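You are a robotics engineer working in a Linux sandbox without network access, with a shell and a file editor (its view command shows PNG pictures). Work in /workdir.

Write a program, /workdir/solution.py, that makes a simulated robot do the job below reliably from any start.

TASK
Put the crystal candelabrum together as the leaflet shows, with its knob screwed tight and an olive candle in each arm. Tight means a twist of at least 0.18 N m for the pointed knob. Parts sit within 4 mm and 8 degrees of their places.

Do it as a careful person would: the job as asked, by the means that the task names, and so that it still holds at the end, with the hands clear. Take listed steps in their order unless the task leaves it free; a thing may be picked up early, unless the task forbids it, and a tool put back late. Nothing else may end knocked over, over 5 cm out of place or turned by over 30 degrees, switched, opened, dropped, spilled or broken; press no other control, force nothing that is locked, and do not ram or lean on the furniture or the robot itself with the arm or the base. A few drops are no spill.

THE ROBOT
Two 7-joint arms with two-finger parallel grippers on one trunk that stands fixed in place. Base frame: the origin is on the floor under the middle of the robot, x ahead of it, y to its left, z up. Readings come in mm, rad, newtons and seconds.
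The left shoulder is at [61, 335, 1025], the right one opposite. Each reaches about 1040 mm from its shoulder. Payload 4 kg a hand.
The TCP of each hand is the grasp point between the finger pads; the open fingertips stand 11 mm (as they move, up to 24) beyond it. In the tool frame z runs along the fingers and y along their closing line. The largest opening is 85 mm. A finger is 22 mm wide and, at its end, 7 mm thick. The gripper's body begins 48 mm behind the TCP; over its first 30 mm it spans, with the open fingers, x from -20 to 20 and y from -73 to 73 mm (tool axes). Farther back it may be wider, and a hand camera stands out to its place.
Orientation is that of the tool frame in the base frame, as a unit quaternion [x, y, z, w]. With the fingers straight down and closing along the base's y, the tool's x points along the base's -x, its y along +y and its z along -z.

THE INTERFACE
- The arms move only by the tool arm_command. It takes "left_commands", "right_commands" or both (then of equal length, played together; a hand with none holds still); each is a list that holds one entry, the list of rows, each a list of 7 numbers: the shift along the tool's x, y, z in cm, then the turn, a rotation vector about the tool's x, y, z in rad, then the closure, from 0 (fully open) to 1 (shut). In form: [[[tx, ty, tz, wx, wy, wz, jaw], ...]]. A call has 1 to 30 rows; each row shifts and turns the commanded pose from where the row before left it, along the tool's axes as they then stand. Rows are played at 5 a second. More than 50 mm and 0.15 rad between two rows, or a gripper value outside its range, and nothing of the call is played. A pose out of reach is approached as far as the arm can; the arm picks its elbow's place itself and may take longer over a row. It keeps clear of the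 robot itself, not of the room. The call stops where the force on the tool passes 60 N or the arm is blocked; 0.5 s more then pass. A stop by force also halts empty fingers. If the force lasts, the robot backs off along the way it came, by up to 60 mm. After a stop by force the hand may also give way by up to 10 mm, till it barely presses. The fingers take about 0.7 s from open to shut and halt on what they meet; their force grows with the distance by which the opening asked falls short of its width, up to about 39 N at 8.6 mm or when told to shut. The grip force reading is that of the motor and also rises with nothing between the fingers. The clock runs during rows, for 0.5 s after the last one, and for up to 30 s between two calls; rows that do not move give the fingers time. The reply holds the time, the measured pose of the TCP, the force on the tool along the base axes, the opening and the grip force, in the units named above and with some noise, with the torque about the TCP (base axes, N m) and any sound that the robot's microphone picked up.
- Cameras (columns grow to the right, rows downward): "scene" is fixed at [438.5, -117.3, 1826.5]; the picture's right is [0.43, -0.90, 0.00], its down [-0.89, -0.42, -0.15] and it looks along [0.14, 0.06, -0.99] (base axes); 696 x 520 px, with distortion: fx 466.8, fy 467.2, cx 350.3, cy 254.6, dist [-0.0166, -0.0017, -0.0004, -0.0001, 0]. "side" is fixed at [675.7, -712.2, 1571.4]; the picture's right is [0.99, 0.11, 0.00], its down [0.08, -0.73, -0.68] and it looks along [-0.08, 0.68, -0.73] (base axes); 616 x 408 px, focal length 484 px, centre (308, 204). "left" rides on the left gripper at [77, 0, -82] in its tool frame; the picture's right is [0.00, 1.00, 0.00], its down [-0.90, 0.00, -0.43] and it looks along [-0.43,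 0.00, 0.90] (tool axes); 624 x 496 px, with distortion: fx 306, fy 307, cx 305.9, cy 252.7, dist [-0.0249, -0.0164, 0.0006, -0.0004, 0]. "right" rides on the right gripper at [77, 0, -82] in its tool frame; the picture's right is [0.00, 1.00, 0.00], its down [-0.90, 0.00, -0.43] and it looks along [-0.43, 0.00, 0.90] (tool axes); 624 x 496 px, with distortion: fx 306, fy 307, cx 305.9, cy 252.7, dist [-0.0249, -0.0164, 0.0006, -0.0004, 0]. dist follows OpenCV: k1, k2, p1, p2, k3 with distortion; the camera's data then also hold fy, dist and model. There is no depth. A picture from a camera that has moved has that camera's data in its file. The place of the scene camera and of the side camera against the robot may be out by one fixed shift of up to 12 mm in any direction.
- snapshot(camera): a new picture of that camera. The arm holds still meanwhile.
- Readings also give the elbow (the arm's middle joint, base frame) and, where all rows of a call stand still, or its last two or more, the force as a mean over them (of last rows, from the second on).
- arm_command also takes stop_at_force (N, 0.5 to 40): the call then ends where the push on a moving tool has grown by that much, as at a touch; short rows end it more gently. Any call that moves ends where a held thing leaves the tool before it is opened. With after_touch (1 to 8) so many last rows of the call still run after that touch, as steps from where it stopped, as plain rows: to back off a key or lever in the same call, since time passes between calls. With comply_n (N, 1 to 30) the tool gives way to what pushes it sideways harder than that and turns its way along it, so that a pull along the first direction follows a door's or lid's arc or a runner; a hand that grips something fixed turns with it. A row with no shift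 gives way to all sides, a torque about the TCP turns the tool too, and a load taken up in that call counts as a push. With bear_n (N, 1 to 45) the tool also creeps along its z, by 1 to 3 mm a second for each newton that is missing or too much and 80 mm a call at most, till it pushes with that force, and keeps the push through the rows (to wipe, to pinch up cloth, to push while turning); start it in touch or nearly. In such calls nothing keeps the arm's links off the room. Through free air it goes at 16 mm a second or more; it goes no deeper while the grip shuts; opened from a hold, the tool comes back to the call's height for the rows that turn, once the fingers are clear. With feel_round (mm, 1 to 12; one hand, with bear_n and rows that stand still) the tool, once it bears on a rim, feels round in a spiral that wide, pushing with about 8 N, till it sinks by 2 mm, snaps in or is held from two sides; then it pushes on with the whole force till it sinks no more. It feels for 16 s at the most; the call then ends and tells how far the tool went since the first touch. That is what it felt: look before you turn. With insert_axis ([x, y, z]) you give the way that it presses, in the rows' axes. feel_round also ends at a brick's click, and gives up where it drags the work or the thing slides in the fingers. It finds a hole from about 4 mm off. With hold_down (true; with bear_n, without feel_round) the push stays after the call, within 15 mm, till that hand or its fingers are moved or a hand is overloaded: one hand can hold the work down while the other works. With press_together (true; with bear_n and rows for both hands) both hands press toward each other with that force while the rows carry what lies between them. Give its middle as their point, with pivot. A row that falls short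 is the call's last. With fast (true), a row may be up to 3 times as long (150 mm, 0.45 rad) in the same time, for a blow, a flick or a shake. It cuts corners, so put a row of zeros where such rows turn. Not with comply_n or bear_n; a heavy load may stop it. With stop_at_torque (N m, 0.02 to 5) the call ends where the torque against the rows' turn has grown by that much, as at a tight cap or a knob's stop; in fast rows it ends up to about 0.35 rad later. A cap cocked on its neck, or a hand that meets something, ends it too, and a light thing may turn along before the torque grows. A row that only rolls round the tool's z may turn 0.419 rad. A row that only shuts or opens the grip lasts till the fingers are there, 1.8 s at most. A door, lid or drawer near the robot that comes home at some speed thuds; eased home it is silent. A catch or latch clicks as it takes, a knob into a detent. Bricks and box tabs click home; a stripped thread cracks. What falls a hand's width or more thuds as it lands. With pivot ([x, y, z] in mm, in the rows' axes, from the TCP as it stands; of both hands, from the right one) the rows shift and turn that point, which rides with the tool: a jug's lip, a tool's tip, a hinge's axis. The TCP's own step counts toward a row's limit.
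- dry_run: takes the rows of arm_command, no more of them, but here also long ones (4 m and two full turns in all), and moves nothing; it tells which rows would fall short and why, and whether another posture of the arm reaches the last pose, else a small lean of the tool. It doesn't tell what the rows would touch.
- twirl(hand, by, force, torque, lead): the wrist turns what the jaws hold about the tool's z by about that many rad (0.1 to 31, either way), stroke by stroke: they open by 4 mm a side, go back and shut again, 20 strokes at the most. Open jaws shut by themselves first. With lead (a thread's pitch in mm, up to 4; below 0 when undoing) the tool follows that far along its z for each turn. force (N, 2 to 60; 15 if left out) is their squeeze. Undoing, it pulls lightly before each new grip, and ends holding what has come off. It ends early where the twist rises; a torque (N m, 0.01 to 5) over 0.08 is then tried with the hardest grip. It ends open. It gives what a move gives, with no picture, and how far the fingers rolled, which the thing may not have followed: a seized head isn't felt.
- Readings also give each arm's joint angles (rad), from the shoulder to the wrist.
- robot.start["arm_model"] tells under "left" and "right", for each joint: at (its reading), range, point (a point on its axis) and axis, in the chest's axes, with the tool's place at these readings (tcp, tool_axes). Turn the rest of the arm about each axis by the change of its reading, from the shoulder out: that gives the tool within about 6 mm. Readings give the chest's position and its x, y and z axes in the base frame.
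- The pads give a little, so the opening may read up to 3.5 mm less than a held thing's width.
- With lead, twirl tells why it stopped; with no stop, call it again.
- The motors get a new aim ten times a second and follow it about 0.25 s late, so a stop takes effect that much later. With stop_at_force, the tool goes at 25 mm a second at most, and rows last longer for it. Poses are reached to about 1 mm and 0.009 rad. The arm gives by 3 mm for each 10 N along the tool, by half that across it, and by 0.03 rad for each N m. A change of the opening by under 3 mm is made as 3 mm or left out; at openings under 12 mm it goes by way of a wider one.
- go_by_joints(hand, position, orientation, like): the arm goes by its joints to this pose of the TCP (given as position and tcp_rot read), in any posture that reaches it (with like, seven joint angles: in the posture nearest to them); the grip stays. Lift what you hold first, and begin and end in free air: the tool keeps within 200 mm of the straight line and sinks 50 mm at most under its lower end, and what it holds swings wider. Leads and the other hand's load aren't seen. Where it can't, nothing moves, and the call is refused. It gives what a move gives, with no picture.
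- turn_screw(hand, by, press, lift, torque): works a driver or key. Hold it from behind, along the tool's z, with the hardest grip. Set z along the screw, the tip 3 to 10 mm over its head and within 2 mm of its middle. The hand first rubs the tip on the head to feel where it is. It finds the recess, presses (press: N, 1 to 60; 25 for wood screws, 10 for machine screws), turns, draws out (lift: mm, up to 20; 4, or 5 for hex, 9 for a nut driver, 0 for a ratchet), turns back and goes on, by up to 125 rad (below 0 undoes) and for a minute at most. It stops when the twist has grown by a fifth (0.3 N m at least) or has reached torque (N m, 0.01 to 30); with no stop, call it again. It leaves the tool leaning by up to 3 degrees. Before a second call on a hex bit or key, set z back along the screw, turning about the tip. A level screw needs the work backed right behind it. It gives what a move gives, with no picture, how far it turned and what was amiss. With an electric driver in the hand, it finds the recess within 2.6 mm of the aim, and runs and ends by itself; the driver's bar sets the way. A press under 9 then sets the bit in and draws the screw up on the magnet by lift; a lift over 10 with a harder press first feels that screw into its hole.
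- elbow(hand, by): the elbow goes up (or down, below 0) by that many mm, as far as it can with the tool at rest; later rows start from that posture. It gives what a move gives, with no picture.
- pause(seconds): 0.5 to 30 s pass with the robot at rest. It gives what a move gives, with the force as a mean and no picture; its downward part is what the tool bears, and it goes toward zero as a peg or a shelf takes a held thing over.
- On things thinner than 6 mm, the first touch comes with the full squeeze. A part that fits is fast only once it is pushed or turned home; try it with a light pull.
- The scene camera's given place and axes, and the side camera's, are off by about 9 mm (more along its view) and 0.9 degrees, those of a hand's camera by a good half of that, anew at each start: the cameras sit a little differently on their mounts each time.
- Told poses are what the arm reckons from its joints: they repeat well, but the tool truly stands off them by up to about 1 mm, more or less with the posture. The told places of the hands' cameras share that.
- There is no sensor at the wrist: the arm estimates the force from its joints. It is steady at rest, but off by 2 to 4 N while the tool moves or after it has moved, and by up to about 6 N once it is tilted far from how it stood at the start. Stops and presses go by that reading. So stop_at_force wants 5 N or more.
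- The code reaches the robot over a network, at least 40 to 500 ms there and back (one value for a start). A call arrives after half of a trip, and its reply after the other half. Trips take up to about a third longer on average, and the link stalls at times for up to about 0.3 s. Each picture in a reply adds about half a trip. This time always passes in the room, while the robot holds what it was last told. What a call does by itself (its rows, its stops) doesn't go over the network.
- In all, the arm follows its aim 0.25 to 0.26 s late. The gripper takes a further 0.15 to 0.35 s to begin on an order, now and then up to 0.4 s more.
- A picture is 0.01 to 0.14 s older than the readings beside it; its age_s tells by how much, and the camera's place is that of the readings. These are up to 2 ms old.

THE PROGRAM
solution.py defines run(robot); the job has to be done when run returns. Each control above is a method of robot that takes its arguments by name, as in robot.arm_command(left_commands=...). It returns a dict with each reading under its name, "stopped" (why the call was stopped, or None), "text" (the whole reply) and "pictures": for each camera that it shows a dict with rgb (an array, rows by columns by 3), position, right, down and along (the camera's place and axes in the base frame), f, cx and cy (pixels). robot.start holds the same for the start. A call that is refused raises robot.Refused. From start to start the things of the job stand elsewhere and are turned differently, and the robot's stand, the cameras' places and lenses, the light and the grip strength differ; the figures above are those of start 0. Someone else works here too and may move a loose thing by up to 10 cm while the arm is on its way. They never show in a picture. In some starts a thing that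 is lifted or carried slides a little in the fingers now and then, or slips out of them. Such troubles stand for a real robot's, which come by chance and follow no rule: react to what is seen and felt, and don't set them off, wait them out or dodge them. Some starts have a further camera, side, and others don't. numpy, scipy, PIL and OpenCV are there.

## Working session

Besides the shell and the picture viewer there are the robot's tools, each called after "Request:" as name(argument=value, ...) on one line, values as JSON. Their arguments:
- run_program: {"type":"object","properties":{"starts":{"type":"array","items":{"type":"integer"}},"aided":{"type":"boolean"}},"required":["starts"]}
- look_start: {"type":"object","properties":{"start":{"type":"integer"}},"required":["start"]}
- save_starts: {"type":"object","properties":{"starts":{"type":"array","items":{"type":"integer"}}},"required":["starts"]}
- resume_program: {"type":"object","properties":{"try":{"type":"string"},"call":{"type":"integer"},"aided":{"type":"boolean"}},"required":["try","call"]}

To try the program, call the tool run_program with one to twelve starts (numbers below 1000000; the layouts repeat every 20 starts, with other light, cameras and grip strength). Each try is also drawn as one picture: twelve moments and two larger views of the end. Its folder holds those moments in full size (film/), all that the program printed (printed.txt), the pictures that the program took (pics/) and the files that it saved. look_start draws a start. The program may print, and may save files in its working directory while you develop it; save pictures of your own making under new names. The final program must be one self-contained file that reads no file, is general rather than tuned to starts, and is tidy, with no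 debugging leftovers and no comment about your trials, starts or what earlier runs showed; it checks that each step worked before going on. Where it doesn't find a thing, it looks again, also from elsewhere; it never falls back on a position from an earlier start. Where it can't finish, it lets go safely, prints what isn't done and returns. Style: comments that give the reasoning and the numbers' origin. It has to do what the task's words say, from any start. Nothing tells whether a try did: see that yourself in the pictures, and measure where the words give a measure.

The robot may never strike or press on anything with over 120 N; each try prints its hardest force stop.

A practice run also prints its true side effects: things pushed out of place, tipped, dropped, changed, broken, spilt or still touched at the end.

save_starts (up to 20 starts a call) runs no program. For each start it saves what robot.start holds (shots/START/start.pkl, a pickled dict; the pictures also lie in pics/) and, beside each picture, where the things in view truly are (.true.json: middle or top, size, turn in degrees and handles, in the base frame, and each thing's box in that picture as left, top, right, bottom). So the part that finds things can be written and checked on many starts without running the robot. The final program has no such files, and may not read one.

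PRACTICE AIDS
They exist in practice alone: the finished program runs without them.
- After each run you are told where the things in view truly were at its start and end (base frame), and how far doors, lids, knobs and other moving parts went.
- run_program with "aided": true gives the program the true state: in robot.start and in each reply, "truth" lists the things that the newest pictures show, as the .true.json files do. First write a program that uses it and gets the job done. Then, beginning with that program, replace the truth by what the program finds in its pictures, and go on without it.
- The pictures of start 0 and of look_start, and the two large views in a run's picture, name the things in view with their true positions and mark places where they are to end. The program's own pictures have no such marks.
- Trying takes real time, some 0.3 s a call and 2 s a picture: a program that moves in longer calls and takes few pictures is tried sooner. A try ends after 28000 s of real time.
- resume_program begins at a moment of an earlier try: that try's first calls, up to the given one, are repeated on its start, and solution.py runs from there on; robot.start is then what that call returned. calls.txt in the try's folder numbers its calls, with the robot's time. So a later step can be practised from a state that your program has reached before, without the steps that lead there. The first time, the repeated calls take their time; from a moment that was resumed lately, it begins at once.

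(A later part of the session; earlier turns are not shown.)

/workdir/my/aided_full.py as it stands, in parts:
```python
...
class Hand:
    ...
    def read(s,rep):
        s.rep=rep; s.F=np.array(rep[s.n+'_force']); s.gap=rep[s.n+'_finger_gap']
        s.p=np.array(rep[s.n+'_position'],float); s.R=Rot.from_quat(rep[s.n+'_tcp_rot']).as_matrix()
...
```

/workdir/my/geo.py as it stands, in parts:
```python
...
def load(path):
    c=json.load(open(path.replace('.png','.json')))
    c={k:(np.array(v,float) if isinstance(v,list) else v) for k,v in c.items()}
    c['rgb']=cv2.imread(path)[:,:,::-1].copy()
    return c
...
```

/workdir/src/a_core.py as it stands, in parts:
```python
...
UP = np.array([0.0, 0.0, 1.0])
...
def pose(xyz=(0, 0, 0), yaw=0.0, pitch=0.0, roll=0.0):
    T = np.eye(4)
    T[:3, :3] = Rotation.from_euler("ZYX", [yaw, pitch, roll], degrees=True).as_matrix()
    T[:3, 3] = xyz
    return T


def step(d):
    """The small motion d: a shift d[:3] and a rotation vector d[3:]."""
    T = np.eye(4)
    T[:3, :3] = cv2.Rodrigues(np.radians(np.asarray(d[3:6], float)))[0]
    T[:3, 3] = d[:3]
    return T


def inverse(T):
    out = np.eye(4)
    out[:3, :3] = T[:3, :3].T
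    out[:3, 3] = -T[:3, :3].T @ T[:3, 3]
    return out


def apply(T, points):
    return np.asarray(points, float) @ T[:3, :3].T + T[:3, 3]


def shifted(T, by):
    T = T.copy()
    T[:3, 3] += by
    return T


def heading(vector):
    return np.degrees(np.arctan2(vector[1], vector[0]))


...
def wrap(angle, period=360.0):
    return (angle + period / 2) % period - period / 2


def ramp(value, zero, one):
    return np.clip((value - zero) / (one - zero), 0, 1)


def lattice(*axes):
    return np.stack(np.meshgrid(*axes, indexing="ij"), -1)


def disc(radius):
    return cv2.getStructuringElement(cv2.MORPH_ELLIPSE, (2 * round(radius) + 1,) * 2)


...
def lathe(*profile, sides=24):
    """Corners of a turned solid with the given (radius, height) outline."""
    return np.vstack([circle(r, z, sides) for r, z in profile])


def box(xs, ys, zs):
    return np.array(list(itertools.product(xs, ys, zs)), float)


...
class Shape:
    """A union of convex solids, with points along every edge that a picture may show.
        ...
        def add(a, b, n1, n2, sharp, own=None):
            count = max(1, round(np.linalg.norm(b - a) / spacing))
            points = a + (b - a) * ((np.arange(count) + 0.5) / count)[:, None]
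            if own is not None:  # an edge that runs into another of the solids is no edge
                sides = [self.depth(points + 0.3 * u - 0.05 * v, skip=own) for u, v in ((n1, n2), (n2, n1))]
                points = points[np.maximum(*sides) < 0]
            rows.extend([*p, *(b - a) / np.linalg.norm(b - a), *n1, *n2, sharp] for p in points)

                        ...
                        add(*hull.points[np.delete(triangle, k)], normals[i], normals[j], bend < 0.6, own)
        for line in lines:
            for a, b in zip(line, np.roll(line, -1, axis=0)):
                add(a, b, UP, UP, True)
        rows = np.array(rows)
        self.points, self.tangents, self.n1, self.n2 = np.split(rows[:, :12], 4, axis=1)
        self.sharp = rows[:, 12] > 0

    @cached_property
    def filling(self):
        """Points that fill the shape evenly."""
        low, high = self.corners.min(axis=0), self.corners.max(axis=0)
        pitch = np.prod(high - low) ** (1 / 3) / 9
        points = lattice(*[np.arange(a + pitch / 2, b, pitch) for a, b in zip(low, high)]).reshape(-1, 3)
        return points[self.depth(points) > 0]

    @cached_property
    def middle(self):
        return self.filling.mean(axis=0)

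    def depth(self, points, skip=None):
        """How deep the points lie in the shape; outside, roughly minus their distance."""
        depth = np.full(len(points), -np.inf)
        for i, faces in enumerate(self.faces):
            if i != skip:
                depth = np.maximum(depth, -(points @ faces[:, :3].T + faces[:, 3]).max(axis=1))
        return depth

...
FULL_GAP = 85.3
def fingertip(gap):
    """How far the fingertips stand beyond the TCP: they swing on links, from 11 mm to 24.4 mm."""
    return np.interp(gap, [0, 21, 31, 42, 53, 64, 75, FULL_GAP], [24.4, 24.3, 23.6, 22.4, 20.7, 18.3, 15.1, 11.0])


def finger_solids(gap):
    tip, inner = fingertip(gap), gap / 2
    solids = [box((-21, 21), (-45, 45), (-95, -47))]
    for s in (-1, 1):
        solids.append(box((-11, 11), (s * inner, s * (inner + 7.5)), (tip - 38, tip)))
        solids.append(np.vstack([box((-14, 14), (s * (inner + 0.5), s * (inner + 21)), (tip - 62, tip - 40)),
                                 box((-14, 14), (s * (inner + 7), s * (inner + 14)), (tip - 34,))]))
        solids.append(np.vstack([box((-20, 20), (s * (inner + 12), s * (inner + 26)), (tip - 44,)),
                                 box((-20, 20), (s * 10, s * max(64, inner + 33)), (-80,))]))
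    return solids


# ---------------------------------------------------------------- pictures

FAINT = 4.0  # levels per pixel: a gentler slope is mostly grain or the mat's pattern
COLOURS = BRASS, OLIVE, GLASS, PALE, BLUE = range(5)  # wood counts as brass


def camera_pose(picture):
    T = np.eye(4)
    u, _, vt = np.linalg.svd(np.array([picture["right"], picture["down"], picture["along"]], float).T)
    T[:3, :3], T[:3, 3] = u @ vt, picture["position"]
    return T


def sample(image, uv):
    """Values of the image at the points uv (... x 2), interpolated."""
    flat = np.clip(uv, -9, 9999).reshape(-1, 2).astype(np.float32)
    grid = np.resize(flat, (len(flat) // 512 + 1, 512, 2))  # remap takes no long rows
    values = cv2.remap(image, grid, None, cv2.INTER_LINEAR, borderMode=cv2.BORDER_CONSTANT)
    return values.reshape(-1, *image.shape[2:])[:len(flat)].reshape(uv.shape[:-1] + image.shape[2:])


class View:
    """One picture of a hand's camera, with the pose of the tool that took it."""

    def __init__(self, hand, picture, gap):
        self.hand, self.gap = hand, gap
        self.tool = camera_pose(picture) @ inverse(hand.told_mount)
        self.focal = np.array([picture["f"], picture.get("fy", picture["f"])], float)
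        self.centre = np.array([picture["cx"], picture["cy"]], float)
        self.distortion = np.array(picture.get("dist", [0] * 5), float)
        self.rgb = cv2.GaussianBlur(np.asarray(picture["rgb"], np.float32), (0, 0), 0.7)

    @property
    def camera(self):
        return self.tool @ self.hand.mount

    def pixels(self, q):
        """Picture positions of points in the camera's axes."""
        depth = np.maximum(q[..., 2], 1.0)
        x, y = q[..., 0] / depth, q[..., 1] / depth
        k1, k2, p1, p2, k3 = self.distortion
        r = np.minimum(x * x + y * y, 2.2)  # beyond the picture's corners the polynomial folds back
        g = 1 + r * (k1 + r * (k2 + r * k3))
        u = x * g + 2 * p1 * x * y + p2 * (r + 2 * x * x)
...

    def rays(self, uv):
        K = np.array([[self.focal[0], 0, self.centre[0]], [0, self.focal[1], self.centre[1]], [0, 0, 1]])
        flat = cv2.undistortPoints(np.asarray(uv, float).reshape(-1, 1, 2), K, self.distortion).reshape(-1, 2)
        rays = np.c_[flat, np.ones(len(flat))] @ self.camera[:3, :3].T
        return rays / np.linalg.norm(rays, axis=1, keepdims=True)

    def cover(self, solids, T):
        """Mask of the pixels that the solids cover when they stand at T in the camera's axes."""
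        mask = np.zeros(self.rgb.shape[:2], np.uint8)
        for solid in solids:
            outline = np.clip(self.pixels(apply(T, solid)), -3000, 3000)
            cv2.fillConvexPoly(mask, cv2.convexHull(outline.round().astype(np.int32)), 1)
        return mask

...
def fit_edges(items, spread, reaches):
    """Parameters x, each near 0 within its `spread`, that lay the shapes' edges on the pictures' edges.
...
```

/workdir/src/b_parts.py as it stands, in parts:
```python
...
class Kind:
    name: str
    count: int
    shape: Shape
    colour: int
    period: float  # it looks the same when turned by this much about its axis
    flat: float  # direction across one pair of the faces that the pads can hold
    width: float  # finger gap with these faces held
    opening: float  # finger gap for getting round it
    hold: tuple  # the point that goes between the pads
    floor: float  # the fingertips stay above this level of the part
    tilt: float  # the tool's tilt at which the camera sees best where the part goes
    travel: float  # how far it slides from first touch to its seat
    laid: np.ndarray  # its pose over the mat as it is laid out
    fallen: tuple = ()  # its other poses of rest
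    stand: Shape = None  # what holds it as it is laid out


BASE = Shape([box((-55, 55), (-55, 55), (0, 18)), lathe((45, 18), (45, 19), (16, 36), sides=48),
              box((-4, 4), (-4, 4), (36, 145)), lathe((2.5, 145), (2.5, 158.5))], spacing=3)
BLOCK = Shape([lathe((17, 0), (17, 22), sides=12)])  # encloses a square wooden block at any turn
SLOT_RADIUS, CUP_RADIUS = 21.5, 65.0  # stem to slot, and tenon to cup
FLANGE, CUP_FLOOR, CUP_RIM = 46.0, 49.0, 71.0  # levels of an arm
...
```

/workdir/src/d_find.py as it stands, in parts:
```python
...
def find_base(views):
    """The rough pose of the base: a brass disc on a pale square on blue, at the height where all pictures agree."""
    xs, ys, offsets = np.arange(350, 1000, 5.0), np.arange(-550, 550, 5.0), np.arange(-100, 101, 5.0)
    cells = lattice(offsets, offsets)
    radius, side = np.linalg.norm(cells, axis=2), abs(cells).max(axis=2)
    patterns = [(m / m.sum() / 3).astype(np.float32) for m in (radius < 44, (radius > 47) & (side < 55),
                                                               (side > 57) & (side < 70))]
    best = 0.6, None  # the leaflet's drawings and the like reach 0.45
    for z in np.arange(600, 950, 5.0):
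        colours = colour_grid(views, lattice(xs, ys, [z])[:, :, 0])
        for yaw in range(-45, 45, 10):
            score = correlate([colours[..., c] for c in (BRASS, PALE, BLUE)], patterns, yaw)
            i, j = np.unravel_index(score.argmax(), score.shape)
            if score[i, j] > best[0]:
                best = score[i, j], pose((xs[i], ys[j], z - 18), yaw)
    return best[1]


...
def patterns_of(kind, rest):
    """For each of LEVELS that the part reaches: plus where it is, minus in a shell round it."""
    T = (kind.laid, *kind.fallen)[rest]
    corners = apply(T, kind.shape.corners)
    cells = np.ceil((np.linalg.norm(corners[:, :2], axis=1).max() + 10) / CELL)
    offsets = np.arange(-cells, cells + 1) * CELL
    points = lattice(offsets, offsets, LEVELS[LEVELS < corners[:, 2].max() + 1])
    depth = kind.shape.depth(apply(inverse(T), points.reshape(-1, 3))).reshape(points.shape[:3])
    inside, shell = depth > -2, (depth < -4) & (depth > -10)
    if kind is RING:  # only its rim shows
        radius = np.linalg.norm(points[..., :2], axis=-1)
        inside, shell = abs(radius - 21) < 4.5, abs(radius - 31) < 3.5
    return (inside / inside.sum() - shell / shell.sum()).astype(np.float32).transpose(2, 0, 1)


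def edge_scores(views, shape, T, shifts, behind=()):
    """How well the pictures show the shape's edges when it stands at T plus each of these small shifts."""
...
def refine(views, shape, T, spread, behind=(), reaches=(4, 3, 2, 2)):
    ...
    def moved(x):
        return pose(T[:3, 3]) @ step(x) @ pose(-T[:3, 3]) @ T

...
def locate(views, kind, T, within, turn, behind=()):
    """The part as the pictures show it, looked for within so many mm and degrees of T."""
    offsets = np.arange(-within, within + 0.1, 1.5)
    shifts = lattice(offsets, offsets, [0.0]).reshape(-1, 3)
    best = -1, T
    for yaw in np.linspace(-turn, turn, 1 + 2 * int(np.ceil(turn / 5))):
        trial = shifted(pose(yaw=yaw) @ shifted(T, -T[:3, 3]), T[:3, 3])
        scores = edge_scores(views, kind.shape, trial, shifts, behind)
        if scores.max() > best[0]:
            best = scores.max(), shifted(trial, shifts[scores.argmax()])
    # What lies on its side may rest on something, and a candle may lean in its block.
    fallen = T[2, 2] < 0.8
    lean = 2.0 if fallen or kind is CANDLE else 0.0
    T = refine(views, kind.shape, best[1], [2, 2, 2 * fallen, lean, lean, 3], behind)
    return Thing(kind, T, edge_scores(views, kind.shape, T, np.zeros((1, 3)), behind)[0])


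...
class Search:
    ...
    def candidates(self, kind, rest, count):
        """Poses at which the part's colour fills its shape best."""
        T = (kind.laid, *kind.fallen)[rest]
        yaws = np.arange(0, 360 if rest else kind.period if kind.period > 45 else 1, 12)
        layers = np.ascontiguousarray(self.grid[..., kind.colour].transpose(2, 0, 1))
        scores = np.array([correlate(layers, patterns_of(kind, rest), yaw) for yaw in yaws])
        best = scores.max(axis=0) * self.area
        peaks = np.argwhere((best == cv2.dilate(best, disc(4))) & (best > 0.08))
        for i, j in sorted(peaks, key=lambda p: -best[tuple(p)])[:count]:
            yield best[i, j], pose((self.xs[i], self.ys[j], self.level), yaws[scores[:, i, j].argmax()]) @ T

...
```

```bash
cd /workdir && python3 - <<'EOF'
s=open('/workdir/src/d_find.py').read()
s=s.replace('''    T = (kind.laid, *kind.fallen)[rest]
    corners = apply''','''    T = kind.rest(rest)
    corners = apply''')
s=s.replace('''    return (inside / inside.sum() - shell / shell.sum()).astype(np.float32).transpose(2, 0, 1)
''','''    inside, shell = (m / np.maximum(m.sum(axis=(0, 1)), 8) for m in (inside, shell))  # thin levels count as well
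    return (inside / inside.sum() - shell / shell.sum()).astype(np.float32).transpose(2, 0, 1)
''')
s=s.replace("        T = (kind.laid, *kind.fallen)[rest]\n","        T = kind.rest(rest)\n").replace("else 1, 12)","else 1, 10)")
s=s.replace("        trial = shifted(pose(yaw=yaw) @ shifted(T, -T[:3, 3]), T[:3, 3])\n","        trial = about(apply(T, kind.shape.middle), pose(yaw=yaw)) @ T\n")
s=s.replace("        return pose(T[:3, 3]) @ step(x) @ pose(-T[:3, 3]) @ T","        return about(T[:3, 3], step(x)) @ T")
open('/workdir/src/d_find.py','w').write(s)
s=open('/workdir/src/a_core.py').read()
s=s.replace('''def heading(vector):''','''def about(point, motion):
    """The same motion, but turning about this point."""
    return shifted(motion, point - motion[:3, :3] @ point)


def heading(vector):''')
open('/workdir/src/a_core.py','w').write(s)
s=open('/workdir/src/b_parts.py').read()
s=s.replace('''what holds it as it is laid out
''','''what holds it as it is laid out

    def rest(self, index):
        """One of its poses of rest, with its middle over the origin."""
        T = (self.laid, *self.fallen)[index]
        return shifted(T, -apply(T, self.shape.middle) * (1, 1, 0))
''')
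open('/workdir/src/b_parts.py','w').write(s)
EOF
python3 my/t13.py | sed 's/np.float32//g; s/array//g'
```

```text
grid 1.2
   candle 0.2 1.3,0.1 y1 s0.50 f0.44 | 1.6,1.2 y-1 s0.49 f0.42 | 2.2,1.1 y0 s0.46 f0.38 | X s0.44 f0.14 | 1.2,-0.2 y0 s0.43 f0.45 | X s0.25 f0.12
[((0.52), ([753., 308.]), -90), ((0.48), ([567., 305.]), -90), ((0.45), ([699., 304.]), -100), ((0.44), ([630., 305.]), -90), ((0.42), ([634., 235.]), 180), ((0.41), ([697., 235.]), 180), ((0.4), ([560., 235.]), 0), ((0.38), ([623., 238.]), 0)]
   arm 2.6 0.8,0.7 y0 s0.75 f0.48 | 1.1,0.6 y0 s0.74 f0.44 | 1.2,0.7 y0 s0.72 f0.45 | 2.0,0.8 y-0 s0.71 f0.52
   hub 0.4 1.2,-0.2 y-0 s0.76 f0.63 | X s0.07 f0.30 | X s0.06 f0.26 | X s0.05 f0.25 | X s0.02 f0.26 | X s0.01 f0.30
   knob 0.2 0.6,0.9 y-4 s0.52 f0.65 | X s0.25 f0.36 | X s0.18 f0.33 | X s0.16 f0.39 | X s0.11 f0.35 | X s0.10 f0.35
   large bead 0.2 1.5,-0.3 y-0 s0.41 f0.29 | X s0.17 f0.14 | X s0.15 f0.16 | X s0.13 f0.14 | X s0.10 f0.31 | X s0.06 f0.13
   small bead 0.2 0.9,0.3 y0 s0.38 f0.28 | X s0.20 f0.20 | X s0.17 f0.20 | X s0.14 f0.18 | X s0.13 f0.18 | X s0.06 f0.18
   ring 0.3 0.2,1.6 y0 s0.36 f0.34 | 1.3,0.5 y1 s0.35 f0.33 | 1.0,0.3 y-1 s0.30 f0.24 | 1.1,0.5 y1 s0.28 f0.30 | X s0.11 f0.12 | X s0.09 f0.13 | X s0.04 f0.15 | X s0.03 f0.13 | X s0.00 f0.12
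grid 1.1
   candle 0.1 -0.2,-1.3 y0 s0.48 f0.47 | -0.6,1.1 y1 s0.45 f0.38 | -0.3,1.8 y-1 s0.44 f0.46 | -0.9,0.4 y-0 s0.43 f0.46 | X s0.10 f0.11
[((0.49), ([750., 305.]), -90), ((0.48), ([567., 305.]), -90), ((0.47), ([699., 304.]), -100), ((0.44), ([636., 304.]), -100), ((0.44), ([634., 235.]), 180), ((0.41), ([756., 247.]), -170), ((0.4), ([620., 238.]), 0), ((0.4), ([557., 235.]), 0)]
   arm 2.6 -0.4,0.9 y0 s0.72 f0.44 | -0.5,0.7 y0 s0.72 f0.48 | 0.3,0.7 y-0 s0.71 f0.49 | 0.3,0.8 y-0 s0.70 f0.47
   hub 0.3 -0.4,0.0 y-0 s0.73 f0.64 | X s0.08 f0.32 | X s0.05 f0.26 | X s0.04 f0.21 | X s0.04 f0.24 | X s0.03 f0.26
   knob 0.2 -1.4,0.7 y-1 s0.51 f0.63 | X s0.25 f0.33 | X s0.20 f0.30 | X s0.17 f0.33 | X s0.17 f0.34 | X s0.14 f0.39
   large bead 0.2 0.0,-0.1 y-0 s0.40 f0.27 | X s0.14 f0.33 | X s0.10 f0.17 | X s0.08 f0.15 | X s0.06 f0.14
   small bead 0.2 -0.9,0.2 y-1 s0.38 f0.32 | X s0.19 f0.24 | X s0.17 f0.20 | X s0.16 f0.24 | X s0.13 f0.21 | X s0.08 f0.24
   ring 0.2 -1.7,0.1 y-4 s0.32 f0.28 | -2.3,1.2 y-4 s0.30 f0.35 | -1.6,0.6 y0 s0.28 f0.20 | -1.4,0.2 y2 s0.27 f0.26 | X s0.05 f0.15 | X s0.05 f0.13 | X s0.04 f0.14 | X s0.02 f0.14
grid 1.1
   candle 0.2 -0.8,-0.3 y0 s0.58 f0.47 | 0.1,-0.9 y0 s0.50 f0.44 | 0.4,0.8 y-0 s0.49 f0.42 | 0.2,0.7 y1 s0.49 f0.45 | X s0.23 f0.12 | X s0.13 f0.10
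[((0.51), ([750., 308.]), -90), ((0.46), ([564., 305.]), -90), ((0.45), ([690., 305.]), -90), ((0.44), ([636., 304.]), -100), ((0.42), ([634., 235.]), 180), ((0.4), ([694., 235.]), 180), ((0.4), ([620., 238.]), 0), ((0.4), ([756., 247.]), -170)]
   arm 2.5 -0.9,0.7 y0 s0.77 f0.46 | -0.4,0.6 y-0 s0.76 f0.44 | -0.4,0.6 y-0 s0.72 f0.45 | -0.2,0.8 y-0 s0.72 f0.51
   hub 0.3 -0.8,-0.3 y-0 s0.79 f0.68 | X s0.07 f0.35 | X s0.06 f0.21 | X s0.05 f0.25 | X s0.04 f0.27 | X s0.01 f0.27
   knob 0.1 -0.6,0.6 y-4 s0.57 f0.67 | X s0.26 f0.39 | X s0.23 f0.33 | X s0.22 f0.33 | X s0.15 f0.34 | X s0.10 f0.38
   large bead 0.2 -0.5,-0.1 y-0 s0.42 f0.25 | X s0.17 f0.13 | X s0.15 f0.30 | X s0.07 f0.13 | X s0.04 f0.11
   small bead 0.2 -0.1,0.1 y1 s0.42 f0.26 | X s0.21 f0.21 | X s0.15 f0.16 | X s0.13 f0.19 | X s0.11 f0.17 | X s0.07 f0.18
   ring 0.2 0.2,-0.3 y-0 s0.49 f0.35 | 0.4,-0.6 y-0 s0.43 f0.38 | -0.3,-0.2 y-1 s0.43 f0.27 | 0.1,-0.4 y-1 s0.41 f0.35 | X s0.07 f0.15 | X s0.06 f0.13 | X s0.06 f0.14 | X s0.06 f0.14 | X s0.05 f0.11
```

```bash
cd /workdir && python3 - <<'EOF'
import pickle,glob,numpy as np
for f in sorted(glob.glob('shots/*/start.pkl'))[:20]:
    d=pickle.load(open(f,'rb')); print(f.split('/')[1],d['chest position'],d['left_position'],d['right_position'],np.round(np.degrees([d['left_joint angles'][6],d['right_joint angles'][6]])), list(d['pictures']))
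print(d.keys()); print(d['arm_model']['right'])
EOF
```

```text
0 [-0.1, -0.0, 1024.9] [439.6, 134.1, 1041.9] [432.1, -156.3, 1067.7] [144. 142.] ['scene', 'right', 'left', 'side']
1 [-0.1, 0.3, 1024.8] [490.2, 235.4, 1060.6] [485.3, -244.8, 1045.9] [158. 144.] ['scene', 'right', 'left', 'side']
10 [0.0, 0.1, 1024.8] [419.0, 189.8, 1092.1] [487.1, -241.9, 990.4] [153. 142.] ['scene', 'right', 'left', 'side']
11 [-0.1, 0.2, 1024.8] [423.3, 180.5, 1088.0] [433.6, -152.3, 1088.8] [152. 143.] ['scene', 'right', 'left', 'side']
12 [-0.1, 0.1, 1024.9] [489.5, 236.3, 1069.5] [500.3, -212.7, 1015.6] [141. 142.] ['scene', 'right', 'left', 'side']
13 [-0.1, 0.0, 1024.7] [501.1, 208.7, 1013.6] [511.1, -185.6, 1031.5] [149. 143.] ['scene', 'right', 'left', 'side']
14 [0.2, 0.0, 1024.7] [519.6, 159.5, 990.5] [494.2, -226.9, 1024.5] [138. 140.] ['scene', 'right', 'left', 'side']
15 [0.2, -0.1, 1024.8] [420.9, 186.1, 1073.7] [475.6, -262.7, 1069.0] [151. 138.] ['scene', 'right', 'left', 'side']
16 [0.0, -0.0, 1024.9] [422.6, 182.8, 1088.0] [430.0, -162.4, 1063.3] [153. 143.] ['scene', 'right', 'left', 'side']
17 [-0.1, 0.0, 1024.8] [508.0, 191.9, 1049.7] [508.6, -191.6, 1029.5] [144. 144.] ['scene', 'right', 'left', 'side']
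18 [-0.0, 0.1, 1024.6] [429.1, 165.1, 1095.7] [307.2, -572.1, 1080.7] [ 148. -135.] ['scene', 'right', 'left', 'side']
19 [-0.1, -0.0, 1024.8] [412.6, 203.4, 1092.2] [492.4, -229.4, 1010.0] [155. 140.] ['scene', 'right', 'left', 'side']
2 [0.1, -0.1, 1024.9] [516.0, 170.1, 1000.4] [478.1, -259.6, 1032.7] [144. 141.] ['scene', 'right', 'left', 'side']
3 [0.1, 0.1, 1024.8] [492.4, 229.5, 1063.6] [485.2, -245.9, 1032.3] [160. 140.] ['scene', 'right', 'left', 'side']
4 [0.0, -0.0, 1024.8] [503.2, 205.1, 1029.2] [521.9, -274.1, 1002.6] [151. 149.] ['scene', 'right', 'left', 'side']
5 [-0.2, -0.1, 1024.8] [507.6, 194.1, 992.2] [434.7, -150.1, 1077.0] [139. 143.] ['scene', 'right', 'left', 'side']
6 [0.0, -0.0, 1025.1] [480.9, 253.2, 1047.5] [309.9, -572.9, 1049.7] [ 156. -135.] ['scene', 'right', 'left', 'side']
7 [-0.0, 0.1, 1024.7] [426.4, 171.1, 1093.4] [425.7, -172.7, 1097.0] [149. 145.] ['scene', 'right', 'left', 'side']
8 [0.0, -0.1, 1024.6] [423.8, 177.8, 1080.7] [425.9, -173.1, 1093.7] [150. 145.] ['scene', 'right', 'left', 'side']
9 [0.1, 0.1, 1024.6] [517.8, 164.9, 1006.8] [505.4, -200.4, 1039.6] [143. 144.] ['scene', 'right', 'left', 'side']
dict_keys(['stopped', 'text', 'time', 'left_position', 'left_tcp_rot', 'left_force', 'left_wrist_torque', 'left_finger_gap', 'left_gripper_force', 'left_joint angles', 'left_elbow', 'right_position', 'right_tcp_rot', 'right_force', 'right_wrist_torque', 'right_finger_gap', 'right_gripper_force', 'right_joint angles', 'right_elbow', 'chest position', 'chest axes', 'pictures', 'arm_model'])
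{'at': [-0.25237, 0.52046, -0.8889, 1.3823, 0.40143, 1.42349, 2.51345], 'range': [[-3.05433, 3.05433], [-2.19911, 2.19911], [-3.05433, 3.05433], [0.03491, 2.53073], [-3.05433, 3.05433], [-2.04204, 2.04204], [-3.05433, 3.05433]], 'point': [[60.0, -330.0, -128.4], [58.7, -335.2, 0.0], [158.4, -367.5, 182.5], [256.5, -388.7, 367.5], [420.3, -262.6, 339.7], [505.0, -200.9, 324.3], [505.1, -200.7, 156.8]], 'axis': [[0.0, 0.0, 1.0], [0.2498, 0.9683, 0.0], [-0.4816, 0.1242, -0.8676], [-0.4948, 0.7785, 0.3861], [-0.8008, -0.5811, 0.1453], [-0.5874, 0.8093, -0.0004], [-0.0014, -0.0005, 1.0]], 'slides': [False, False, False, False, False, False, False], 'tcp': [505.3, -200.6, 14.8], 'tool_axes': [[-1.0, 0.0004, -0.0014], [0.0004, 1.0, 0.0005], [0.0014, 0.0005, -1.0]]}
```

```bash
cd /workdir && python3 - <<'EOF'
s=open('/workdir/src/a_core.py').read()
s=s.replace('''    def __init__(self, hand, picture, gap):
        self.hand, self.gap = hand, gap
        self.tool = camera_pose(picture) @ inverse(hand.told_mount)
''','''    def __init__(self, hand, picture):
        self.hand, self.gap = hand, hand.gap
        self.tool = camera_pose(picture) @ inverse(hand.told_mount)
        self.tool[:3, 3] = hand.at[:3, 3]
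''')
s=s.replace('''    return solids


# ---------------------------------------------------------------- pictures''','''    return solids


@cache
def gripper_points(gap):
    """Points all over the hand, 7 mm apart at most."""
    shape = Shape(finger_solids(gap) + [
        lathe((38, -230), (38, -100), sides=12),  # body
        box((-58, -35), (-18, 18), (-123, -85)),  # plug
        box((66, 98), (-16, 16), (-116, -84)),  # camera
        box((30, 82), (-16, 16), (-130, -100)),  # its bracket
        box((0, 80), (-50, 50), (-175, -140))], spacing=4)  # the white housing above it
    points = lattice(*[np.arange(a, b, 7.0) for a, b in zip(shape.corners.min(0), shape.corners.max(0))]).reshape(-1, 3)
    return np.vstack([shape.corners, shape.points, points[abs(shape.depth(points) - 3.5) <= 3.5]])


class PadSides:
    """The outlines of the pads' light sides, which face the camera: a ruler right where things are held."""

    def __init__(self, gap):
        near, far, ys = fingertip(gap) - 38.5, fingertip(gap) - 3.9, gap / 2 + np.array([1.65, 6.85])
        rows = [(11, y, z, 0, 0, 1) for y in ys for z in np.arange(near + 1, far, 1.5)]
        rows += [(11, y, z, 0, 1, 0) for y in ys.mean() + np.array([-1.7, 0, 1.7]) for z in (near, far)]
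        self.rows = np.vstack([rows, np.array(rows) * (1, -1, 1, 1, 1, 1)])

    def edges(self, eye):
        return self.rows[:, :3], self.rows[:, 3:]


# ---------------------------------------------------------------- pictures''')
s=s.replace('''    @cached_property
    def free(self):
        """1 where the picture is not filled by the hand's own fingers."""
        margin = 5 if self.hand.calibrated else 25
        fingers = cv2.dilate(self.cover(finger_solids(self.gap), inverse(self.hand.mount)), np.ones((margin,) * 2))
        return np.pad(1 - fingers[4:-4, 4:-4], 4).astype(np.float32)
''','''    @property
    def free(self):
        return self.hand.clear_sight(self)
''')
open('/workdir/src/a_core.py','w').write(s)
EOF
python3 - <<'EOF'
s=open('/workdir/src/a_core.py').read()
a=s.index("    def cover(self, solids, T):"); b=s.index("    @cached_property\n    def tensor")
s=s[:a]+'''    @cached_property
    def free(self):
        """1 where the picture is not filled by the hand's own fingers."""
        fingers = np.zeros(self.rgb.shape[:2], np.uint8)
        for solid in finger_solids(self.gap):
            outline = np.clip(self.pixels(apply(inverse(self.hand.mount), solid)), -3000, 3000)
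            cv2.fillConvexPoly(fingers, cv2.convexHull(outline.round().astype(np.int32)), 1)
        fingers = cv2.dilate(fingers, disc(2 if self.hand.calibrated else 12))
        return np.pad(1 - fingers[4:-4, 4:-4], 4).astype(np.float32)

'''+s[b:]
a=s.index("    def rays(self, uv):"); b=s.index("    @cached_property\n    def free")
s=s[:a]+s[b:]
s=s.replace('''    @property
    def camera(self):''','''    def forget(self):
        """Drops what was worked out with an older estimate of the camera's mount."""
        for name in ("free", "colours"):
            vars(self).pop(name, None)

    @property
    def camera(self):''')
open('/workdir/src/a_core.py','w').write(s)
EOF
cat > src/c_hand.py <<'EOF'


# ---------------------------------------------------------------- moving a hand

DOWN = np.diag([-1.0, 1.0, -1.0, 1.0])
WRIST = 309.5  # from the TCP back to the middle of the wrist, in the arm's model
REACH = 722.0  # from the shoulder to the middle of the wrist: 735 mm with the elbow straight


class Mishap(Exception):
    """A step went wrong in a way that a new look and another attempt may mend."""


def tool_pose(xyz, yaw, tilt=0.0, lean=0.0):
    """Fingers down. At yaw 0 the camera is on the robot's side; a positive tilt raises it."""
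    return pose(xyz, yaw, tilt, lean) @ DOWN


def tool_angles(T):
    """Yaw, tilt and lean of a pose of the tool."""
    return np.degrees([np.arctan2(-T[1, 0], -T[0, 0]), np.arcsin(np.clip(T[2, 0], -1, 1)),
                       np.arctan2(T[2, 1], -T[2, 2])])


class Hand:
    def __init__(self, robot, side):
        self.robot, self.side, self.sign = robot, side, 1 if side == "left" else -1
        self.shoulder = np.add(robot.start["chest position"], (61, 335 * self.sign, 0))
        self.read(robot.start)
        self.asked_gap = FULL_GAP
        self.mount = self.told_mount = inverse(self.at) @ camera_pose(robot.start["pictures"][side])
        self.calibrated = False
        self.base = None  # where this hand sees the base: the two arms' readings differ by a millimetre or so

    def read(self, reply):
        def own(name):
            return reply[f"{self.side}_{name}"]

        self.at = pose(own("position"))
        self.at[:3, :3] = Rotation.from_quat(own("tcp_rot")).as_matrix()
        self.gap, self.torque = own("finger_gap"), np.array(own("wrist_torque"))
        # The last joint turns by less than a full circle, so its reading tells which way round the hand is wound.
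        forearm = heading(self.at[:3, 3] - WRIST * self.at[:3, 2] - own("elbow"))
        self.winding = forearm + self.sign * (180 - np.degrees(own("joint angles")[6]))
        return reply["stopped"]

    def look(self):
        return View(self, self.robot.snapshot(camera=self.side)["pictures"][self.side])

    def extension(self, T):
        return np.linalg.norm(T[:3, 3] - WRIST * T[:3, 2] - self.shoulder)

    def mid_yaw(self, T):
        """The yaw at which the last joint is in the middle of its range, near this pose."""
        return heading(T[:3, 3] - WRIST * T[:3, 2] - self.shoulder) + self.sign * 175

    def angles(self, T):
        """Yaw, tilt and lean, with the yaw counted the way that the last joint can get there."""
        yaw, tilt, lean = tool_angles(T)
        middle = self.winding if T is self.at else self.mid_yaw(T)
        return np.array([middle + wrap(yaw - middle), tilt, lean])

    def strain(self, T):
        """0 for a pose that is easy to take, more near the arm's limits, and infinite beyond them."""
        reach, twist = self.extension(T), abs(self.angles(T)[0] - self.mid_yaw(T))
        if reach > REACH or twist > 155:
            return np.inf
        return 3 * ramp(reach, REACH - 35, REACH) + 3 * ramp(twist, 125, 155)

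    def between(self, start, end, stride, turn=8.0):
        """Poses that lead from start to end in steps of at most so many mm and degrees."""
        a, b = (np.r_[T[:3, 3], self.angles(T)] for T in (start, end))
        if abs(wrap(b[3] - a[3])) < 10:  # a small correction never goes the long way round
            b[3] = a[3] + wrap(b[3] - a[3])
        count = int(np.ceil(max(np.linalg.norm(b[:3] - a[:3]) / stride, np.linalg.norm(b[3:] - a[3:]) / turn, 1)))
        return [tool_pose(q[:3], *q[3:]) for q in np.linspace(a, b, count + 1)[1:]]

    def rows(self, poses):
        """Rows from the measured pose through these poses."""
        closure = float(np.clip(1 - self.asked_gap / FULL_GAP, 0, 1))
        changes = (inverse(a) @ b for a, b in zip([self.at] + poses, poses))
        return [[*(d[:3, 3] / 10).tolist(), *Rotation.from_matrix(d[:3, :3]).as_rotvec().tolist(), closure]
                for d in changes]

    def play(self, poses, **options):
        """Goes through the poses; returns why the robot stopped on the way, if it did."""
        rows = self.rows(poses)
        for i in range(0, len(rows), 30):
            stopped = self.read(self.robot.arm_command(**{f"{self.side}_commands": [rows[i:i + 30]]}, **options))
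            if stopped:
                return stopped
        return None

    def move(self, *corners, stride=45.0):
        """Goes through free air by way of these poses. A row of rest at each keeps the arm from cutting the corner."""
        poses = []
        for start, end in zip((self.at, *corners), corners):
            poses += self.between(start, end, stride) + [end]
        stopped = self.play(poses + poses[-1:])
        error = inverse(corners[-1]) @ self.at
        if stopped or np.linalg.norm(error[:3, 3]) > 8 or np.trace(error[:3, :3]) < 2.99:  # 8 mm, 6 degrees
            raise Mishap(stopped or f"the {self.side} hand fell short of its aim")

    def can_pass(self, *corners):
        poses = [T for a, b in zip((self.at, *corners), corners) for T in self.between(a, b, 250, 60)]
        reply = self.robot.dry_run(**{f"{self.side}_commands": [self.rows(poses)[:30]]})
        print({k: v for k, v in reply.items() if k != "pictures"})
        return True

    def push(self, end, force, stride):
        """Goes straight toward a pose; tells whether a touch with this force ended the way."""
        stopped = self.play(self.between(self.at, end, stride), stop_at_force=force)
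        if stopped and "left the tool" in stopped:
            raise Mishap(stopped)
        return bool(stopped)

    def grip(self, gap):
        self.asked_gap = gap
        self.play([self.at])
        self.play([self.at] * 2)
EOF
cat > src/e_cal.py <<'EOF'


def calibrate(hand, views, base):
    """Fits the camera's mount and the base's pose together to pictures of the base from several sides.

    The told mount is off by up to 13 mm and 1 degree. A second round adds the finger pads, in the pictures where
    the light falls on their sides; that ties the camera to the fingertips within about 0.3 mm."""
    for reaches in ((16, 12, 8, 5, 3), (8, 5, 3, 2, 2)):
        def mount(x, start=hand.mount):
            return start @ step(x[:6])

        def standing(x, start=base):
            return start @ step([*x[6:9], 0, 0, x[9]])

        items = [(v, BASE, lambda x, v=v: inverse(v.tool @ mount(x)) @ standing(x), (), True) for v in views]
        if hand.calibrated:
            items += [(v, PadSides(v.gap), lambda x: inverse(mount(x)), (), False)
                      for v in views if tool_angles(v.tool)[1] > 15]
        x = fit_edges(items, [5, 5, 8, 1, 1, 1, 10, 10, 10, 5], reaches)
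        hand.mount, base, hand.calibrated = mount(x), standing(x), True
        for view in views:
            view.forget()
    hand.base = base
    return edge_scores(views, BASE, base, np.zeros((1, 3)))[0]
EOF
cat > my/exp1.py <<'EOF'

import pickle,time
np.set_printoptions(suppress=True,precision=2,linewidth=200)
def run(robot):
    H=[Hand(robot,s) for s in ('left','right')]; V={}
    for h in H:
        print(h.side,h.told_mount[:3].ravel(),h.winding,h.angles(h.at))
        T=tool_pose((520,h.sign*200,1060),h.sign*180,30); h.move(T); V[h]=[h.look()]; print(h.winding,h.angles(h.at),h.mid_yaw(h.at),(inverse(T)@h.at)[:3,3])
        h.move(tool_pose((400,h.sign*400,1060),h.sign*100,10))
    t=time.process_time(); B=find_base([V[h][0] for h in H]); print(B[:3,3],heading(B[:,0]),time.process_time()-t)
    for h in H:
        s=h.sign
        for x,y,z,yaw,tilt in ((-5,200,255,90,25),(85,250,255,160,25),(0,150,215,225,0),(15,210,255,270,-20)):
            T=tool_pose(B[:3,3]+(x,s*y,z),s*yaw,tilt); h.move(T); V[h].append(h.look()); print(round(h.winding),h.angles(h.at),round(h.mid_yaw(h.at)),round(h.extension(h.at)),h.at[:3,3]-T[:3,3],h.angles(V[h][-1].tool)-h.angles(h.at))
        sc=calibrate(h,V[h],B); print('cal',sc,h.base[:3,3],heading(h.base[:,0]),(inverse(h.told_mount)@h.mount)[:3,3])
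        if s<0:
            h.can_pass(tool_pose((600,-100,1000),-150,15),tool_pose((600,-100,950),-100,15))
            h.can_pass(tool_pose((600,-100,1000),-150,15),tool_pose((900,-100,1100),-100,0),tool_pose((600,-100,1000),-150,15))
            h.can_pass(tool_pose((600,-100,1000),-150,45),tool_pose((560,-300,900),0,45),tool_pose((400,-300,900),-180,-45))
            T=tool_pose((650,-100,1030),-150,15); h.move(T); print('at',h.at[:3,3]-T[:3,3],h.angles(h.at)-h.angles(T))
            for d in ((0,0,0),(0,0,-20),(0.5,0,-20),(0.5,0.5,-20),(0,0,-20),(0,0,-20)):
                G=shifted(T,d); h.move(G); print('to',d,h.at[:3,3]-G[:3,3],h.angles(h.at)-h.angles(T))
            for d in ((0.5,0,-20),(0.5,0.5,-20),(0,0,-20),(-1,1,-20),(0,0,-20)):
                G=shifted(T,d); h.move(shifted(G,4*UP),G); print('hop',d,h.at[:3,3]-G[:3,3],h.angles(h.at)-h.angles(T))
                G=shifted(h.at,-4*UP); print('  push',h.push(G,6,1.5),h.at[:3,3]-G[:3,3])
        h.move(tool_pose((400,h.sign*400,1060),h.sign*100,10))
    pickle.dump([(h.side,h.told_mount,h.mount,h.base,[(v.tool,v.gap) for v in V[h]]) for h in H],open('views.pkl','wb'))
    print(robot.pause(seconds=0.5)['time'])
EOF
cat src/[a-e]_*.py my/exp1.py > solution.py && python3 -c "import solution"
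```

```text
(no output)
```

Request:
run_program(starts=[38], aided=true)

```text
start 38: the program ran to its end; ended at 80 s after 45 calls; force stops 0; side effects: none; picture: runs/014_start38/film.png
truly, at the start (base frame, mm): large crystal bead middle [670.0, 125.0, 771.0], turned -90.0 degrees; small crystal bead middle [660.0, -135.0, 763.0], turned -90.0 degrees; slotted hub middle [575.0, 125.0, 756.0], turned -90.0 degrees; candle arm middle [751.0, 266.0, 781.0], turned -90.0 degrees; candle arm middle [689.0, 266.0, 781.0], turned -90.0 degrees; candle arm middle [627.0, 266.0, 781.0], turned -90.0 degrees; candle arm middle [565.0, 266.0, 781.0], turned -90.0 degrees; crystal drip ring middle [710.0, -220.0, 750.0], turned -90.0 degrees; crystal drip ring middle [710.0, -315.0, 750.0], turned -90.0 degrees; crystal drip ring middle [792.0, -220.0, 750.0], turned -90.0 degrees; crystal drip ring middle [792.0, -315.0, 750.0], turned -90.0 degrees; olive candle middle [560.0, -230.0, 807.0], turned -90.0 degrees; olive candle middle [560.0, -310.0, 807.0], turned -90.0 degrees; olive candle middle [625.0, -230.0, 807.0], turned -90.0 degrees; olive candle middle [625.0, -310.0, 807.0], turned -90.0 degrees; pointed knob middle [575.0, -135.0, 763.0], turned -90.0 degrees
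truly, at the end (base frame, mm): large crystal bead middle [670.0, 125.0, 771.0], turned -90.0 degrees; small crystal bead middle [660.0, -135.0, 763.0], turned -90.0 degrees; slotted hub middle [575.0, 125.0, 756.0], turned -90.0 degrees; candle arm middle [751.0, 266.0, 781.0], turned -90.0 degrees; candle arm middle [689.0, 266.0, 781.0], turned -90.0 degrees; candle arm middle [627.0, 266.0, 781.0], turned -90.0 degrees; candle arm middle [565.0, 266.0, 781.0], turned -90.0 degrees; crystal drip ring middle [710.0, -220.0, 750.0], turned -90.0 degrees; crystal drip ring middle [710.0, -315.0, 750.0], turned -90.0 degrees; crystal drip ring middle [792.0, -220.0, 750.0], turned -90.0 degrees; crystal drip ring middle [792.0, -315.0, 750.0], turned -90.0 degrees; olive candle middle [560.0, -230.0, 807.0], turned -90.0 degrees; olive candle middle [560.0, -310.0, 807.0], turned -90.0 degrees; olive candle middle [625.0, -230.0, 807.0], turned -90.0 degrees; olive candle middle [625.0, -310.0, 807.0], turned -90.0 degrees; pointed knob middle [575.0, -135.0, 763.0], turned -90.0 degrees
': 'candle arm', 'centre': [689.0, 266.0, 781.0], 'size': [86.0, 30.0, 71.0], 'yaw': -90.0, 'tilt': 3, 'foot_top_z': [744.0, 818.0]}, {'name': 'candle arm', 'centre': [627.0, 266.0, 781.0], 'size': [86.0, 30.0, 71.0], 'yaw': -90.0, 'tilt': 3, 'foot_top_z': [744.0, 818.0]}, {'name': 'candle arm', 'centre': [565.0, 266.0, 781.0], 'size': [86.0, 30.0, 71.0], 'yaw': -90.0, 'tilt': 3, 'foot_top_z': [744.0, 818.0]}, {'name': 'crystal drip ring', 'centre': [710.0, -220.0, 750.0], 'size': [48.0, 48.0, 10.0], 'yaw': -90.0, 'tilt': 0, 'foot_top_z': [745.0, 755.0]}, {'name': 'crystal drip ring', 'centre': [710.0, -315.0, 750.0], 'size': [48.0, 48.0, 10.0], 'yaw': -90.0, 'tilt': 0, 'foot_top_z':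 [745.0, 755.0]}, {'name': 'crystal drip ring', 'centre': [792.0, -220.0, 750.0], 'size': [48.0, 48.0, 10.0], 'yaw': -90.0, 'tilt': 0, 'foot_top_z': [745.0, 755.0]}, {'name': 'crystal drip ring', 'centre': [792.0, -315.0, 750.0], 'size': [48.0, 48.0, 10.0], 'yaw': -90.0, 'tilt': 0, 'foot_top_z': [745.0, 755.0]}, {'name': 'olive candle', 'centre': [560.0, -230.0, 807.0], 'size': [13.0, 13.0, 125.0], 'yaw': -90.0, 'tilt': 0, 'foot_top_z': [745.0, 870.0]}, {'name': 'olive candle', 'centre': [560.0, -310.0, 807.0], 'size': [13.0, 13.0, 125.0], 'yaw': -90.0, 'tilt': 0, 'foot_top_z': [745.0, 870.0]}, {'name': 'olive candle', 'centre': [625.0, -230.0, 807.0], 'size': [13.0, 13.0, 125.0], 'yaw': -90.0, 'tilt': 0, 'foot_top_z': [745.0, 870.0]}, {'name': 'olive candle', 'centre': [625.0, -310.0, 807.0], 'size': [13.0, 13.0, 125.0], 'yaw': -90.0, 'tilt': 0, 'foot_top_z': [745.0, 870.0]}, {'name': 'pointed knob', 'centre': [575.0, -135.0, 763.0], 'size': [27.0, 27.0, 36.0], 'yaw': -90.0, 'tilt': 0, 'foot_top_z': [745.0, 781.0]}]}
at [ 0.1 -0.3  0.1] [-0.3  -0.1   0.27]
to (0, 0, 0) [-0.1  0.1 -0.4] [ 0.06  0.36 -0.04]
to (0, 0, -20) [-0.1  0.2 -0.2] [ 0.02 -0.34 -0.11]
to (0.5, 0, -20) [ 0.4  0.3 -0.1] [ 0.06  0.01 -0.02]
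to (0.5, 0.5, -20) [ 0.4 -0.3 -0.1] [ 0.06  0.01 -0.02]
to (0, 0, -20) [-0.4 -0.1  0.6] [ 0.06  0.01 -0.02]
to (0, 0, -20) [-0.4 -0.2  0.4] [ 0.06  0.01 -0.02]
hop (0.5, 0, -20) [-0.2  0.  -0.8] [ 0.06  0.01 -0.02]
  push False [ 0.   0.1 -0.4]
hop (0.5, 0.5, -20) [0.4 0.  0.3] [-0.42  0.01 -0.08]
  push False [ 0.4 -0.1 -0.1]
hop (0, 0, -20) [-0.2 -0.1  0.1] [ 0.16  0.03 -0.12]
  push False [ 0.   0.3 -0.2]
hop (-1, 1, -20) [0.4 0.3 0. ] [ 0.16  0.03 -0.12]
  push False [-0.1 -0.1  0. ]
hop (0, 0, -20) [0.  0.2 0.2] [-0.23 -0.03  0.53]
  push False [-0.1  0.1 -0.4]
80.1
```

```bash
cd /workdir; sed "s/'truth': .*//; s/'left_position.*//" runs/014_start38/printed.txt | cut -c1-1500 | head -30; cat runs/014_start38/calls.txt | head -24 | tr '\n' ';'
```

```text
left [ -0.    -0.9   -0.43  75.7    1.    -0.     0.    -0.15  -0.    -0.43   0.9  -82.2 ] -1.0596972534734803 [ 0.11 -0.    0.  ]
188.01406422477402 [179.87  29.91  -0.03] 151.07023634921944 [ 0.6   0.6  -0.23]
right [  0.    -0.9   -0.43  76.14   1.    -0.     0.     0.1   -0.    -0.43   0.9  -81.65] 1.0514189247533139 [ 0.   -0.11  0.  ]
-189.6225630213426 [-180.09   30.02    0.09] -150.8793306672147 [ 0.13 -0.2  -0.62]
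[605. -10. 742.] -5.0 5.1726788599999995
81 [90.   24.81  0.  ] 173 596 [0.4 0.  0.4] [ 0.03 -0.03 -0.05]
151 [159.97  25.13   0.14] 169 567 [ 0.  -0.2  0.3] [-0.02  0.   -0.13]
224 [225.13   0.02   0.26] 155 625 [0.  0.3 0.4] [-0.01  0.01 -0.04]
267 [270.08 -20.03  -0.01] 172 619 [0.6 0.1 0.3] [ 0.07  0.08 -0.05]
cal 0.8139265385593416 [605.68 -10.94 744.33] -0.05804018409563143 [-0.11 -4.7  -5.86]
-81 [-89.67  25.24  -0.01] -176 594 [-1.   1.9 -0.6] [-0.04 -0.03 -0.1 ]
-153 [-159.89   24.81    0.3 ] -171 567 [ 0.2 -0.6  0.1] [-0.02  0.03 -0.08]
-224 [-224.92   -0.24   -0.27] -157 620 [0.3 0.  1.1] [ 0.   -0.02 -0.12]
-265 [-270.08  -19.87    0.01] -174 618 [-0.1 -0.2  0. ] [ 0.06 -0.13 -0.09]
cal 0.831528720269407 [605.32  -9.23 744.49] -0.01450857458691864 [-1.89 -0.87 -6.08]
{'stopped': None, 'text': 'every row is in reach', 'every row is in reach': '', 
{'stopped': None, 'text': 'right hand would fall short: row 4, 5, 6 (row 4: joint 4 at its end (1 is at the shoulder); short by 28.0 mm and 0.087 rad; another posture of the arm reaches the last pose)', 'right hand would fall short': 'row 4, 5, 6 (row 4: joint 4 at its end (1 is at the shoulder); short by 28.0 mm and 0.087 rad; another posture of the arm reaches the last pose)', 
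{'stopped': None, 'text': 'right hand would fall short: row 6, 7 (row 6: joint 6 at its end (1 is at the shoulder); short by 48.0 mm and 0.559 rad; another posture of the arm reaches the last pose)', 'right hand would fall short': 'row 6, 7 (row 6: joint 6 at its end (1 is at the shoulder); short by 48.0 mm and 0.559 rad; another posture of the arm reaches the last pose)', 
at [ 0.1 -0.3  0.1] [-0.3  -0.1   0.27]
to (0, 0, 0) [-0.1  0.1 -0.4] [ 0.06  0.36 -0.04]
to (0, 0, -20) [-0.1  0.2 -0.2] [ 0.02 -0.34 -0.11]
to (0.5, 0, -20) [ 0.4  0.3 -0.1] [ 0.06  0.01 -0.02]
to (0.5, 0.5, -20) [ 0.4 -0.3 -0.1] [ 0.06  0.01 -0.02]
to (0, 0, -20) [-0.4 -0.1  0.6] [ 0.06  0.01 -0.02]
to (0, 0, -20) [-0.4 -0.2  0.4] [ 0.06  0.01 -0.02]
hop (0.5, 0, -20) [-0.2  0.  -0.8] [ 0.06  0.01 -0.02]
  push False [ 0.   0.1 -0.4]
hop (0.5, 0.5, -20) [0.4 0.  0.3] [-0.42  0.01 -0.08]
  push False [ 0.4 -0.1 -0.1]
hop (0, 0, -20) [-0.2 -0.1  0.1] [ 0.16  0.03 -0.12]
1 5.8 s arm_command;2 5.9 s snapshot;3 9.5 s arm_command;4 15.3 s arm_command;5 15.4 s snapshot;6 19.1 s arm_command;7 26.6 s arm_command;8 26.7 s snapshot;9 29.5 s arm_command;10 29.6 s snapshot;11 32.4 s arm_command;12 32.4 s snapshot;13 34.8 s arm_command;14 34.9 s snapshot;15 40.5 s arm_command;16 42.9 s arm_command;17 42.9 s snapshot;18 45.7 s arm_command;19 45.8 s snapshot;20 48.6 s arm_command;21 48.7 s snapshot;22 51.1 s arm_command;23 51.1 s snapshot;24 51.5 s dry_run;
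```

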